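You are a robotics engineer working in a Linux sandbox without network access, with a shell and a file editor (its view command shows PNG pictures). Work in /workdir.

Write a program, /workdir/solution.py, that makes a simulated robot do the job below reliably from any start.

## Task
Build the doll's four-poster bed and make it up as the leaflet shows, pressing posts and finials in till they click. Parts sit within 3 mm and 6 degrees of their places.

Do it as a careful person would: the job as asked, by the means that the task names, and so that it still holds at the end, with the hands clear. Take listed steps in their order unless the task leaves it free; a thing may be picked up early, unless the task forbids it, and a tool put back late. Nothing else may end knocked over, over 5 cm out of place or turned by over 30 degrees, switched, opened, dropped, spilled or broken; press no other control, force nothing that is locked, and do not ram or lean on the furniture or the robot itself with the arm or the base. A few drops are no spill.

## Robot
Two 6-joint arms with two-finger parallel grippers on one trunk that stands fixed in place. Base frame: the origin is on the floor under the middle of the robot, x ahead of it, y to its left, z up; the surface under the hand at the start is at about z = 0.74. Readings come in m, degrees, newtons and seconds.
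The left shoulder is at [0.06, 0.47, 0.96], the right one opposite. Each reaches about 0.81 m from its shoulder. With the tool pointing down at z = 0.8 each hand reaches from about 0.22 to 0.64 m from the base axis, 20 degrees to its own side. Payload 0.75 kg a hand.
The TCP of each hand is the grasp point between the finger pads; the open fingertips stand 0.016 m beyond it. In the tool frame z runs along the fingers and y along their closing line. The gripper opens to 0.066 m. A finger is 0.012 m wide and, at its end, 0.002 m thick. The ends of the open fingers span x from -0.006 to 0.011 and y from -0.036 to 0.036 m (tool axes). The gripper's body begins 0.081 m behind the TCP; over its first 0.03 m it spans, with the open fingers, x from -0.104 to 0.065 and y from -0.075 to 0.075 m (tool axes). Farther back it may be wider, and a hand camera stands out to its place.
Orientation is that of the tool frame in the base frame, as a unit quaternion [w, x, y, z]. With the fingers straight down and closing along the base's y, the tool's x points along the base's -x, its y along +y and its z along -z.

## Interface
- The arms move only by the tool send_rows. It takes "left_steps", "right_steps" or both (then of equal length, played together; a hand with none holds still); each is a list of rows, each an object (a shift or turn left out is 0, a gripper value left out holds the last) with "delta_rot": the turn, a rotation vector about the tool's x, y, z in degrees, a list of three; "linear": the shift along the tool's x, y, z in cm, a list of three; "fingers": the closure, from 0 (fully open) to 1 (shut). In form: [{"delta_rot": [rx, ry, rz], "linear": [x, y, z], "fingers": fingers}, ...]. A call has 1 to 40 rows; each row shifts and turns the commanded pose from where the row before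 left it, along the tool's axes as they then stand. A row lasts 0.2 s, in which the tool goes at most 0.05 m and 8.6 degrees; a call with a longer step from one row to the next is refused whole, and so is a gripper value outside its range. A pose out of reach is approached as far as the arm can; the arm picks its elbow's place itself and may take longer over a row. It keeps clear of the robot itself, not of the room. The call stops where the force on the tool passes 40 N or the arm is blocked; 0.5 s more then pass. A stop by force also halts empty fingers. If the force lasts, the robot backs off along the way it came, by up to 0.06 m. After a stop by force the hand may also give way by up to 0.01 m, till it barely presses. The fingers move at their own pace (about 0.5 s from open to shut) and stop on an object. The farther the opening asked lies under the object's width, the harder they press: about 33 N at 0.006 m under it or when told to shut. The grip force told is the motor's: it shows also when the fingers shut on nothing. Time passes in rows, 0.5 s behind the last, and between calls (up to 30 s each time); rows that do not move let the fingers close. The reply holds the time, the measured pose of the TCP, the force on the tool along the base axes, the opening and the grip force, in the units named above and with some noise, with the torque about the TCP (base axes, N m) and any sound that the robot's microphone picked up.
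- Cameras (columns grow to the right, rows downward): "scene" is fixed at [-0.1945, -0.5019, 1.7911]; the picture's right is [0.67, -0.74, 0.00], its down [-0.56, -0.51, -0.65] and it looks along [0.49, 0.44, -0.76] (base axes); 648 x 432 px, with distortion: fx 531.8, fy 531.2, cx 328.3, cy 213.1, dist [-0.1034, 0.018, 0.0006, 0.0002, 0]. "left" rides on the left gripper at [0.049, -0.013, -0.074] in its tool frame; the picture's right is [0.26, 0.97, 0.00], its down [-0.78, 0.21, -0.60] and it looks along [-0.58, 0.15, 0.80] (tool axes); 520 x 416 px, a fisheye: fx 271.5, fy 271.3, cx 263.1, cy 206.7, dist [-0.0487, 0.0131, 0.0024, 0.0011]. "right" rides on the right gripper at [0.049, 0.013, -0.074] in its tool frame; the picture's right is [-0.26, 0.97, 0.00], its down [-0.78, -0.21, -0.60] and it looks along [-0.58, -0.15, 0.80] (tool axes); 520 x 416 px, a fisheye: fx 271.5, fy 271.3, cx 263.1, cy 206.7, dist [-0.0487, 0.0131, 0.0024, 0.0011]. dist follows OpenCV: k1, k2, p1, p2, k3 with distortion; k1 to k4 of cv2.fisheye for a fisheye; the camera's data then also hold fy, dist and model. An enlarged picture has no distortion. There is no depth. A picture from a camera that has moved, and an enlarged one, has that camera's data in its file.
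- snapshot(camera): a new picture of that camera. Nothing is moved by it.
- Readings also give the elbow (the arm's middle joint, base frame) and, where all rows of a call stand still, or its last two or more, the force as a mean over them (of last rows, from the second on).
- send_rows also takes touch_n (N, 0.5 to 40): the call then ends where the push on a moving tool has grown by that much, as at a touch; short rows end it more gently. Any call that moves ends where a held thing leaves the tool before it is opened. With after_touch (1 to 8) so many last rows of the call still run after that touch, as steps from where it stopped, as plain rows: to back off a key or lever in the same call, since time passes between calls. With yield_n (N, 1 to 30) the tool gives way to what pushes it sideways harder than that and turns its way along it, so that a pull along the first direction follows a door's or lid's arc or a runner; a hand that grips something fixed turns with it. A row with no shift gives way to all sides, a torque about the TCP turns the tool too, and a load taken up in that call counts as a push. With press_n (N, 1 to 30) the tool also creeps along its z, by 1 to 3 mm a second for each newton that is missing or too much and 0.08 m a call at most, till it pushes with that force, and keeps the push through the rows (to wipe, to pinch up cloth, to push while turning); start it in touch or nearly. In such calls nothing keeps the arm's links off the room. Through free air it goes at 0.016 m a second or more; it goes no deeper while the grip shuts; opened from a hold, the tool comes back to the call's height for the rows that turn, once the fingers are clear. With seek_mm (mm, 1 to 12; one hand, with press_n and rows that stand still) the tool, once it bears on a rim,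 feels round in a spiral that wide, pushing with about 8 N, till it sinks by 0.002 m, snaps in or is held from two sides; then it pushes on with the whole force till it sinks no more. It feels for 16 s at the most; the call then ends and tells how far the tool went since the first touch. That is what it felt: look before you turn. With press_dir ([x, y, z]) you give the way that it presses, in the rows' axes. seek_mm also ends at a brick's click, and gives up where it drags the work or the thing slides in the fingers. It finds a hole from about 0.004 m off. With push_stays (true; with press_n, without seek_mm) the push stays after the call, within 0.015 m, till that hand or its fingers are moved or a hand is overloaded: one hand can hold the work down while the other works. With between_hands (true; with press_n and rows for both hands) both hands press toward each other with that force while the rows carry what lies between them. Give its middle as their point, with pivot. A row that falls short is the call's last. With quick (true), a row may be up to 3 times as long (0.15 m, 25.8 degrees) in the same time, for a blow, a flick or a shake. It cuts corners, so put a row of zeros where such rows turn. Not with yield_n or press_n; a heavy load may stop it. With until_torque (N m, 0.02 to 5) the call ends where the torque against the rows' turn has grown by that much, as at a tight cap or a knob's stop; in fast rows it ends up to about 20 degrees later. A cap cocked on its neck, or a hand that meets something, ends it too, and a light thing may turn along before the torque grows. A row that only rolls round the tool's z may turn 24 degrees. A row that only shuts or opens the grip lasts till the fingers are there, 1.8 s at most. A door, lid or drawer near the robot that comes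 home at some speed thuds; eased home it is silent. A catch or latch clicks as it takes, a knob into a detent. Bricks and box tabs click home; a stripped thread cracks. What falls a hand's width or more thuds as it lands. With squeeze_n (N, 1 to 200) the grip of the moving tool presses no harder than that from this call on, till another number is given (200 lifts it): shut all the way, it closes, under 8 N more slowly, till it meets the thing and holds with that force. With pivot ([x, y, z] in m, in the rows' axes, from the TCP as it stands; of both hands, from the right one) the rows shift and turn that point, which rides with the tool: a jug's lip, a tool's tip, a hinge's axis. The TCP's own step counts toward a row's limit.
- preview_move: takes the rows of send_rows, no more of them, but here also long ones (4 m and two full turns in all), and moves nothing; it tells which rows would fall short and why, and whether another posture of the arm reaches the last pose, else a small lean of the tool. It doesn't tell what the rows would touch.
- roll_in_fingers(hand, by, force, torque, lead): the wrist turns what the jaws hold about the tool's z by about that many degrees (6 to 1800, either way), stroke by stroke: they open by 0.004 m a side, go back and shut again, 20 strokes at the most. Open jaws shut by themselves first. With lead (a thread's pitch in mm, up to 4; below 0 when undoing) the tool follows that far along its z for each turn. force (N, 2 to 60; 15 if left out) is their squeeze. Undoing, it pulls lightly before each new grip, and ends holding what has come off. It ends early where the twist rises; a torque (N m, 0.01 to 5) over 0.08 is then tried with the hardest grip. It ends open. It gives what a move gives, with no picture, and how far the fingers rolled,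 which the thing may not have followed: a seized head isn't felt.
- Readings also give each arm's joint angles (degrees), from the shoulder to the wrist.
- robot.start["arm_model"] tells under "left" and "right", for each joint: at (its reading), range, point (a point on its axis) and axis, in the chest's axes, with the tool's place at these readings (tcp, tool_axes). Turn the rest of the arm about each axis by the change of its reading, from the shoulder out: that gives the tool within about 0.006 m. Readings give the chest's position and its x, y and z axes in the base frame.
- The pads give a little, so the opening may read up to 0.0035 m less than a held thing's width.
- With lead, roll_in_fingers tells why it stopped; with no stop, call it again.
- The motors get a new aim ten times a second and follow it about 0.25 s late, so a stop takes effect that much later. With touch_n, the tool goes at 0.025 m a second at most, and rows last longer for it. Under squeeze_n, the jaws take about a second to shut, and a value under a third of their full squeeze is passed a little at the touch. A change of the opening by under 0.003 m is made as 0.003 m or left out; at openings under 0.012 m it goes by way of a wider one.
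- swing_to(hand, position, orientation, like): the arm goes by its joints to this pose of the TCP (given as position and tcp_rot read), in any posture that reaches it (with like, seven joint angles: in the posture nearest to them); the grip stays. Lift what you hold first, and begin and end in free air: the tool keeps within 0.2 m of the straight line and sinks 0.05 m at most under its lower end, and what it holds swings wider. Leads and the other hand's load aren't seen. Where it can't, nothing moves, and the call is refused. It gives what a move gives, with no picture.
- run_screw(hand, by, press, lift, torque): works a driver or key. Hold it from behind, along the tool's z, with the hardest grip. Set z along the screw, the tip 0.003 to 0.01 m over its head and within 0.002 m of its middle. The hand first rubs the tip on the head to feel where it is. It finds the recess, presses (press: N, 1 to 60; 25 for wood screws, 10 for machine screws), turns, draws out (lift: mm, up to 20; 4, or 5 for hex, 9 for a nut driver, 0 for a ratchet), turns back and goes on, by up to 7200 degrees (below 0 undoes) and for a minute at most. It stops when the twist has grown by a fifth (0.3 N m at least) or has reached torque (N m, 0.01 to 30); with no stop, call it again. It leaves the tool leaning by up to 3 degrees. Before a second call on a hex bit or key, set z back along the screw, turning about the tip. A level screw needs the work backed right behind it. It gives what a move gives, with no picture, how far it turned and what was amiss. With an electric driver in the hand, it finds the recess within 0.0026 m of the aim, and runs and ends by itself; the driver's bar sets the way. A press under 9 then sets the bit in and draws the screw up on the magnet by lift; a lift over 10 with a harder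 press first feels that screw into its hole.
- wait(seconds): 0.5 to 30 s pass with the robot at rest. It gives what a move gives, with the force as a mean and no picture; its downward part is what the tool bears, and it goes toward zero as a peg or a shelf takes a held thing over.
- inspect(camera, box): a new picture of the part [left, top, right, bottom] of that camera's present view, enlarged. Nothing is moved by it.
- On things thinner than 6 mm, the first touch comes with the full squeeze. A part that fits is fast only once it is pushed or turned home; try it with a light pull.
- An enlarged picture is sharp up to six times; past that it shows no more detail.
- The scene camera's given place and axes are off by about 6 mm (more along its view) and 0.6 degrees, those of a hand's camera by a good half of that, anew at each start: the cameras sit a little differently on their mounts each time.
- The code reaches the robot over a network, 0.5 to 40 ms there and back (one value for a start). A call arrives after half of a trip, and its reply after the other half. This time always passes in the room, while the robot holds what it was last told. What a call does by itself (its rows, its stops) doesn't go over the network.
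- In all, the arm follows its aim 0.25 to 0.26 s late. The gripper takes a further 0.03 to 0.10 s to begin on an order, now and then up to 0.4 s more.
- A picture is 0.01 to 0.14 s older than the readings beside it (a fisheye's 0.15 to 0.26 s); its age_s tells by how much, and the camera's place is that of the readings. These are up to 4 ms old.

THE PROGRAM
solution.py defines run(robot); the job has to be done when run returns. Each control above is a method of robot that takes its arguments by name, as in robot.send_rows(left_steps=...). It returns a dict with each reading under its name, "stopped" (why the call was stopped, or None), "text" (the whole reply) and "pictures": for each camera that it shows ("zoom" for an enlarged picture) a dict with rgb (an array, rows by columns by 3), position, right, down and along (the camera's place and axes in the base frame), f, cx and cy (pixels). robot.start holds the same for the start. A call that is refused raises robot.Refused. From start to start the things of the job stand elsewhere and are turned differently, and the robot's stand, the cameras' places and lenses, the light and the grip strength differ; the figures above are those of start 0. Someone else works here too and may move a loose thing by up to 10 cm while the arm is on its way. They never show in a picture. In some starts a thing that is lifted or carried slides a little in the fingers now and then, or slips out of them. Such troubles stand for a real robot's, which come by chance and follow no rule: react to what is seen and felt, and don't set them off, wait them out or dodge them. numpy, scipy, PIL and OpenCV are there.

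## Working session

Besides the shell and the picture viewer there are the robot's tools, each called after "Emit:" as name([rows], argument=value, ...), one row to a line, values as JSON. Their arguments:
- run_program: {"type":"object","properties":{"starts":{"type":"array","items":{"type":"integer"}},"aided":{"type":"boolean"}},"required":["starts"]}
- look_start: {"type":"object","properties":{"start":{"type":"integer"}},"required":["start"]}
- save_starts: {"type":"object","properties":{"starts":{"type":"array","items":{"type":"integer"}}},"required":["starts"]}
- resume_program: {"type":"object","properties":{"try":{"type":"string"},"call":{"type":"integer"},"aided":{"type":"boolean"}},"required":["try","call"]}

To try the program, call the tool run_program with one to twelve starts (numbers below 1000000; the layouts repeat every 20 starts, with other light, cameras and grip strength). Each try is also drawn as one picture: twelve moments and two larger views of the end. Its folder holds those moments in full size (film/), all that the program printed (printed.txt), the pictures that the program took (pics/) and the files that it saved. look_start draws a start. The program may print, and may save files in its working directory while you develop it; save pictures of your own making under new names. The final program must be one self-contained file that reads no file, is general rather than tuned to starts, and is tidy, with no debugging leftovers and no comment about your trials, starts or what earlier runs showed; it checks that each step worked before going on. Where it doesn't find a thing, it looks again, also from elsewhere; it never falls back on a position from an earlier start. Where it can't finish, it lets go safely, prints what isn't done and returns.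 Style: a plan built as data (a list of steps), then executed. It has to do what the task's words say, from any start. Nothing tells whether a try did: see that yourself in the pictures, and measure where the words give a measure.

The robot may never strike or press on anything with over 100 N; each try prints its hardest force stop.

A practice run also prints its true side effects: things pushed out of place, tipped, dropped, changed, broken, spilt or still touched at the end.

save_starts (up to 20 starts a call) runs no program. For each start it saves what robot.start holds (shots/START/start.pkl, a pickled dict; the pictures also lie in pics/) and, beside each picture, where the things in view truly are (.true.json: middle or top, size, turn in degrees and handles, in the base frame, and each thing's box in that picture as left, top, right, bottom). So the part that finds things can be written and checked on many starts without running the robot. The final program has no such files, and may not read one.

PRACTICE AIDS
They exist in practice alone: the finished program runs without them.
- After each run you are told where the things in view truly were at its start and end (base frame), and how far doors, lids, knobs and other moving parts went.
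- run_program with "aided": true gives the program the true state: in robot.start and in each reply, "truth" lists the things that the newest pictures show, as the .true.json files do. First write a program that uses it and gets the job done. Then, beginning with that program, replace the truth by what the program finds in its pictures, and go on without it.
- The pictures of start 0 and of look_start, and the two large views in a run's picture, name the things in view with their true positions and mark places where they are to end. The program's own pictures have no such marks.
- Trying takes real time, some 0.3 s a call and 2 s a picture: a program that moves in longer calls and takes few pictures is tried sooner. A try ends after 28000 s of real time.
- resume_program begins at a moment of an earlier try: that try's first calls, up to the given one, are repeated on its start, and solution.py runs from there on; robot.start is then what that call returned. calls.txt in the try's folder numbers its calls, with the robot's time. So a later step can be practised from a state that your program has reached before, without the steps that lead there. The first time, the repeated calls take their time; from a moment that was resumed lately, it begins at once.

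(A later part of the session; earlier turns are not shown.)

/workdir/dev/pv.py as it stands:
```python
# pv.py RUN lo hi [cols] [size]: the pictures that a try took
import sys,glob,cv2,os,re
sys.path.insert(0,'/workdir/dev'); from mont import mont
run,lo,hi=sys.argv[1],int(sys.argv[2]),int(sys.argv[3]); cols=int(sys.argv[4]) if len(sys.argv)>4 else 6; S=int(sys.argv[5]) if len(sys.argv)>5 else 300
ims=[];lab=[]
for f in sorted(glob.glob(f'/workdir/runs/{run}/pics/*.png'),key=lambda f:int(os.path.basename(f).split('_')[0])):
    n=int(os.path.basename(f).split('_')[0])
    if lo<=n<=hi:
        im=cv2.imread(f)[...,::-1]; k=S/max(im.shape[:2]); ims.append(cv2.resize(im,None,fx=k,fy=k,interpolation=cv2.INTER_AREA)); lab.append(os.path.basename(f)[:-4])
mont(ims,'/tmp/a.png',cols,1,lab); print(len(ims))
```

View /workdir/runs/043_start180/film.png

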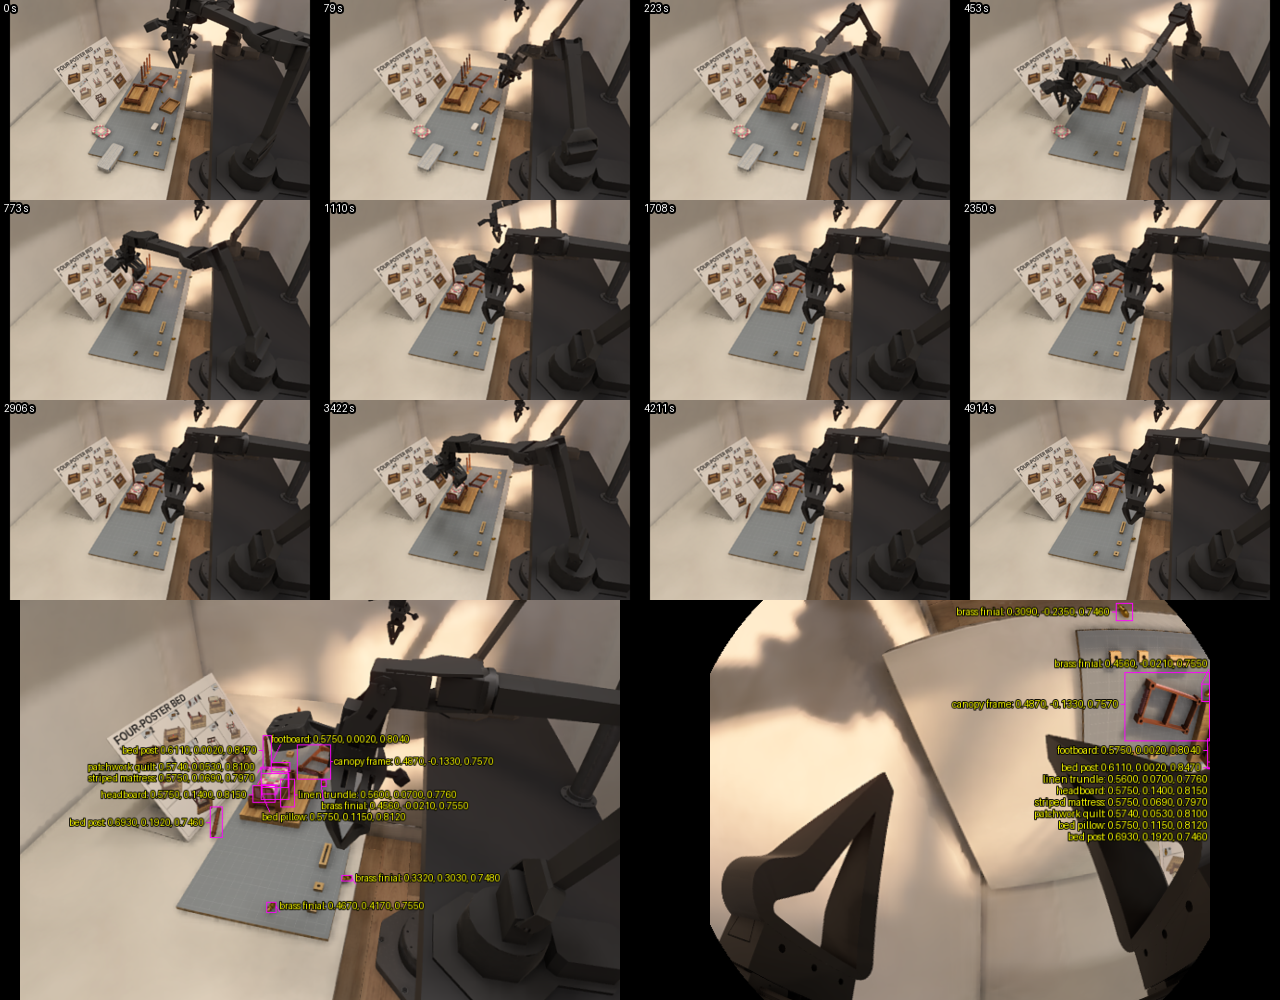

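View /workdir/runs/043_start172/film.png

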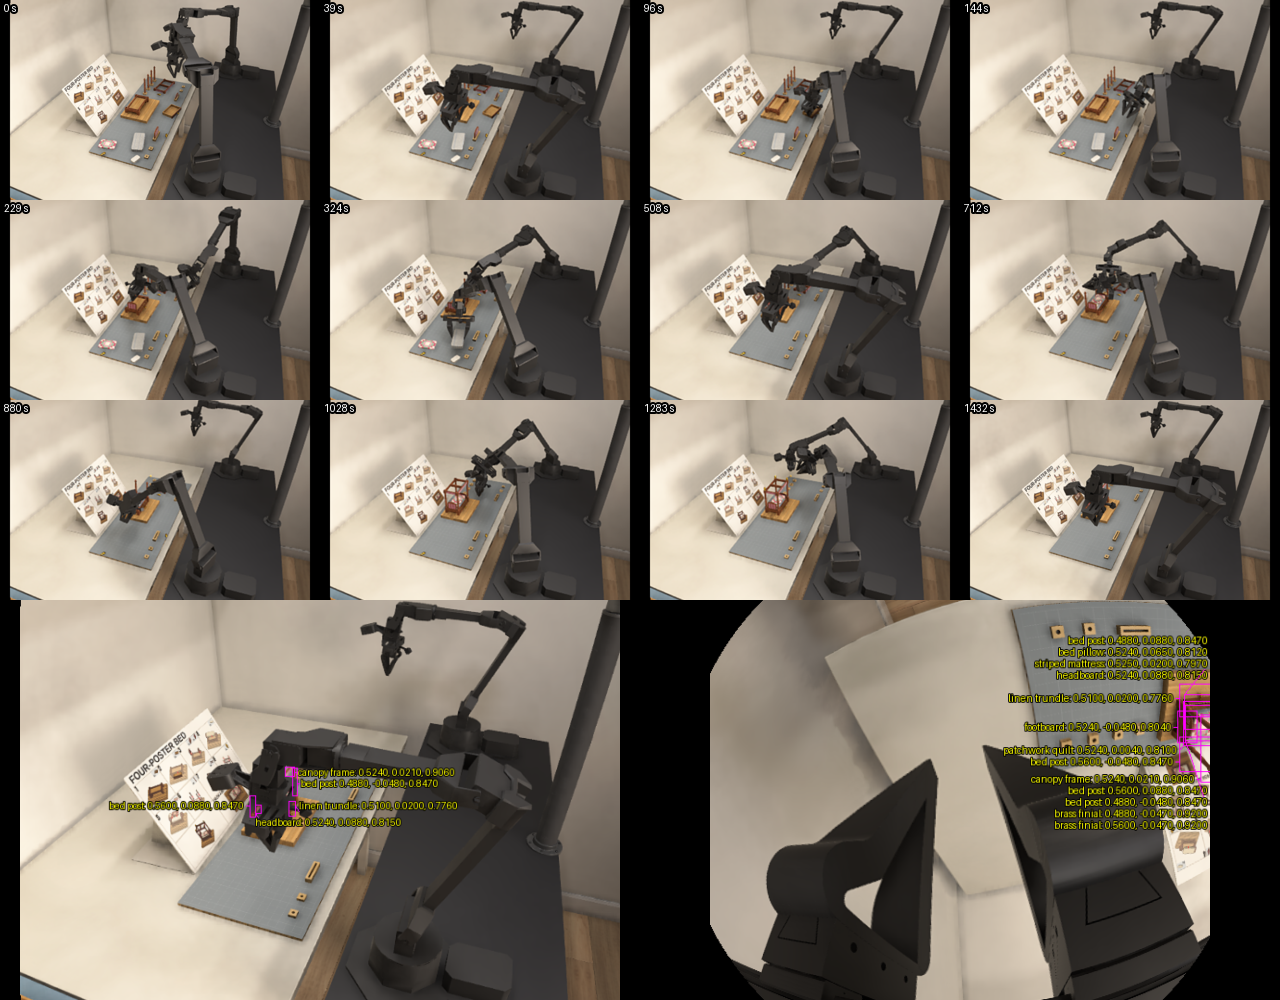

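```bash
cd /workdir && export OMP_NUM_THREADS=1; python3 dev/pv.py 043_start172 975 1020 4 420; cp /tmp/a.png /tmp/a172.png; tail -22 runs/043_start172/calls.txt | cut -c1-120; python3 dev/pv.py 043_start178 60 175 7 260; cp /tmp/a.png /tmp/a178.png; grep -nE "open\(|pickle|import os|imwrite|imread|np\.(load|save)|truth|note\(" solution.py; grep -n "^import\|^from" solution.py; grep -n "#" solution.py | grep -v "\-----" | cut -c1-150
```

```text
12
941 1374.9 s send_rows
942 1376.0 s send_rows
943 1376.9 s send_rows
944 1378.6 s send_rows
945 1379.6 s send_rows
946 1388.2 s send_rows
947 1388.9 s send_rows
948 1395.5 s send_rows
949 1404.3 s send_rows
950 1405.0 s send_rows
951 1405.0 s inspect
952 1406.5 s wait
953 1406.5 s inspect
954 1406.6 s inspect
955 1408.7 s send_rows
956 1410.6 s send_rows
957 1412.5 s send_rows
958 1413.6 s send_rows
959 1414.8 s send_rows
960 1422.4 s send_rows
961 1431.0 s send_rows
962 1431.8 s send_rows
28
1807:def room_to_open(arm, T, width, others):
1819:    wide = room_to_open(arm, T, width, others)
2132:        arm.grip(room_to_open(arm, way.take, way.width, self.obstacles(part)))
2198:            opening = room_to_open(arm, shifted(arm.pose, MM * Z), arm.opening, self.obstacles(part)) or opening
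8:import collections
9:import contextlib
10:import copy
11:import functools
12:import heapq
13:import itertools
15:import cv2
16:import numpy as np
17:from scipy import ndimage
18:from scipy.linalg import block_diag
19:from scipy.spatial import ConvexHull
20:from scipy.spatial.transform import Rotation
226:# The board's frame: origin in the middle of the mat's top, x away from the robot, z up.
343:# Mean and spread of log(R/G), log(G/B) and log brightness of each material, taken against the mat's.
359:# Hues hold in any light and shade. The coloured ones begin at these angles in the plane of the first two tones.
576:# Joints: waist, shoulder, elbow, forearm roll, wrist pitch, wrist roll; in radians, about z or y of the link before.
577:# Commands keep within RANGES. Postures are planned some degrees inside LIMITS; the shoulder sags past its command.
638:# The hand, in mm of the tool's frame.
2013:LEVELS = np.array([0, FLOOR_Z, 46, 64]) * MM  # the mat, the plate, the bed's frame, the bedding
2016:# Within these leeways a part needs only to be pushed home.
2018:# A slot, or the rails, keep these parts near enough to their places once they are down in them.
2296:# For parts that go into an opening: its depth, points round it, the part's size there, and the miss allowed; all in mm.
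```

View /tmp/a172.png

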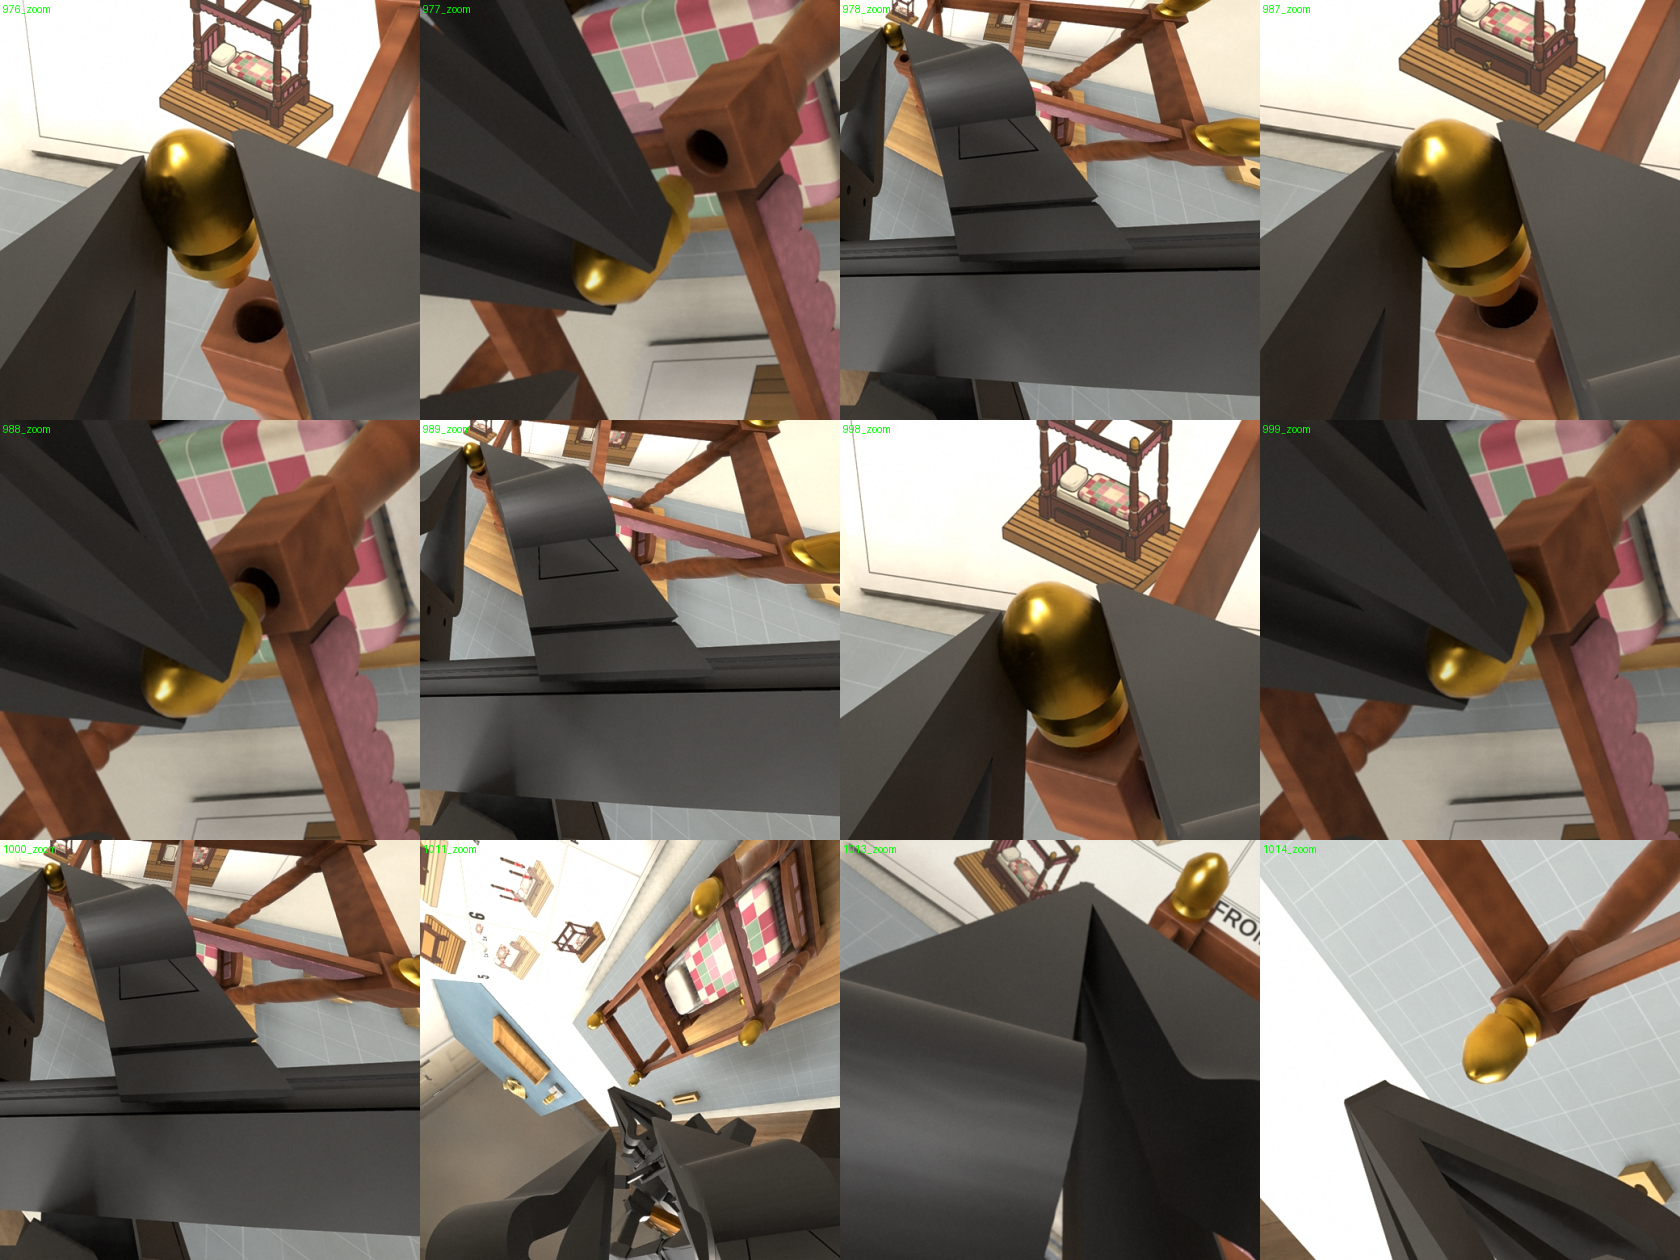

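View /tmp/a178.png

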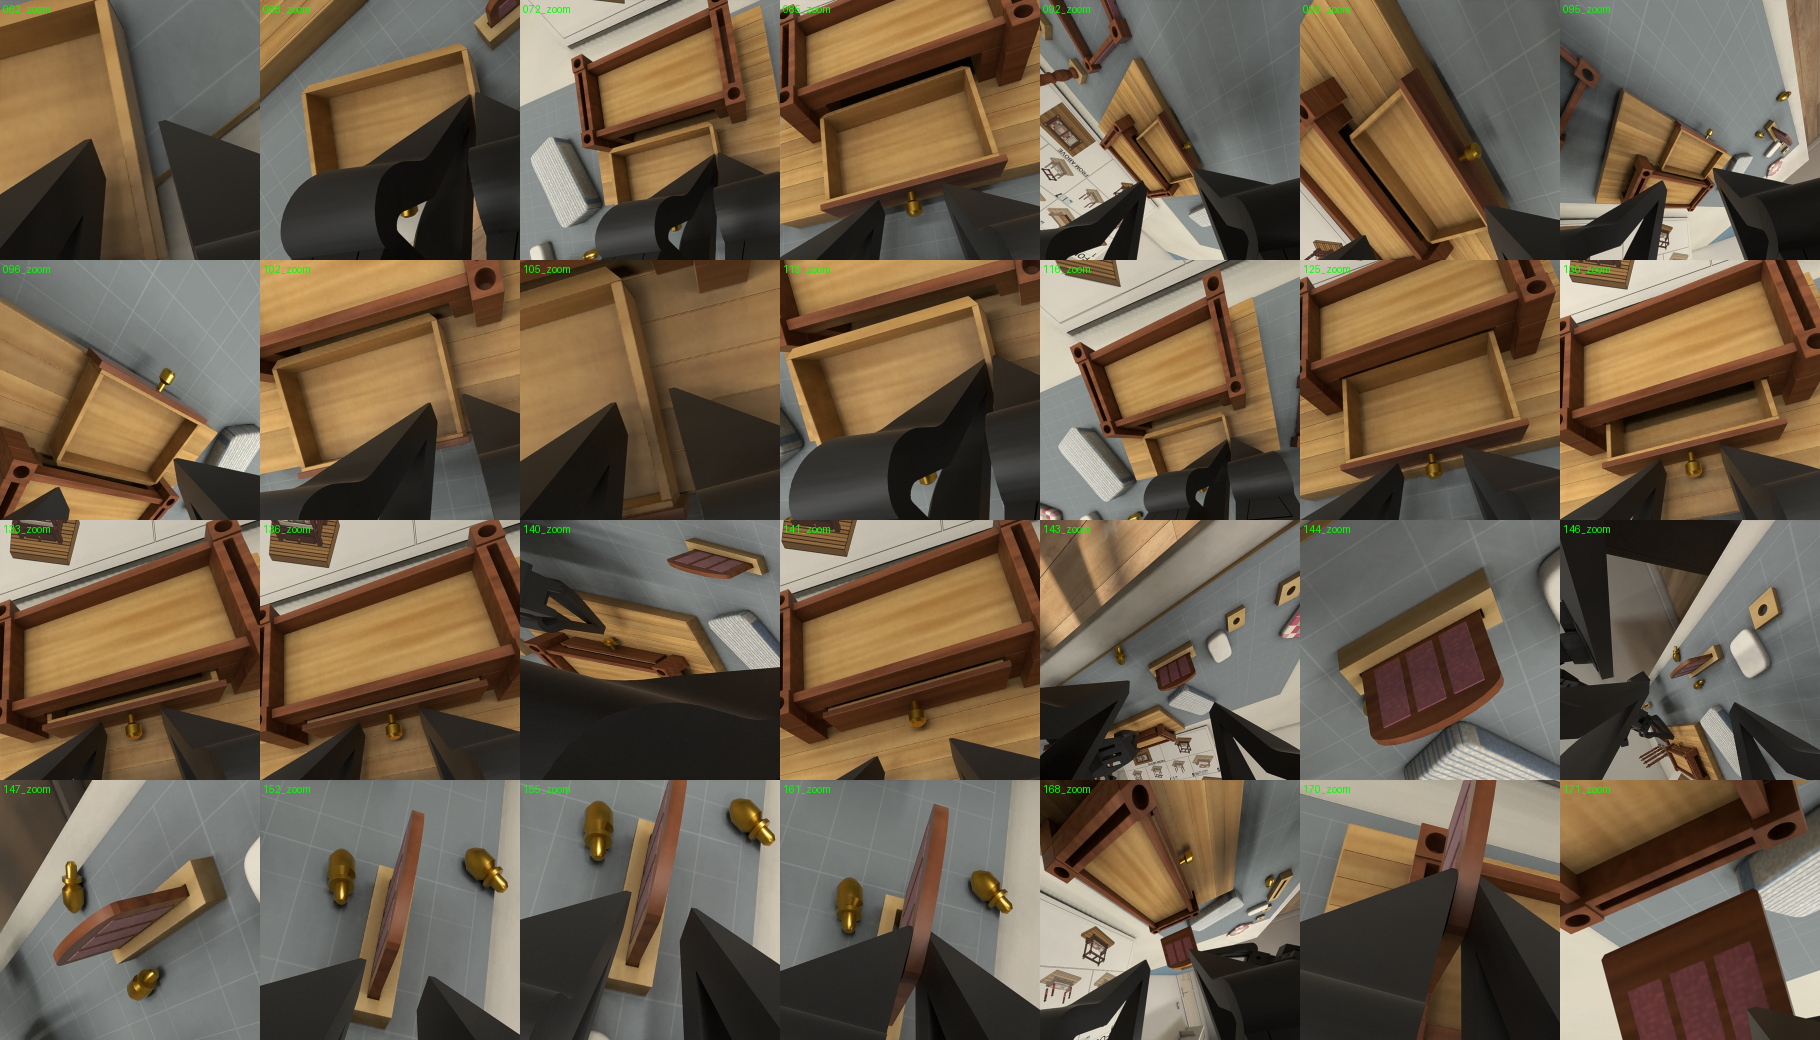

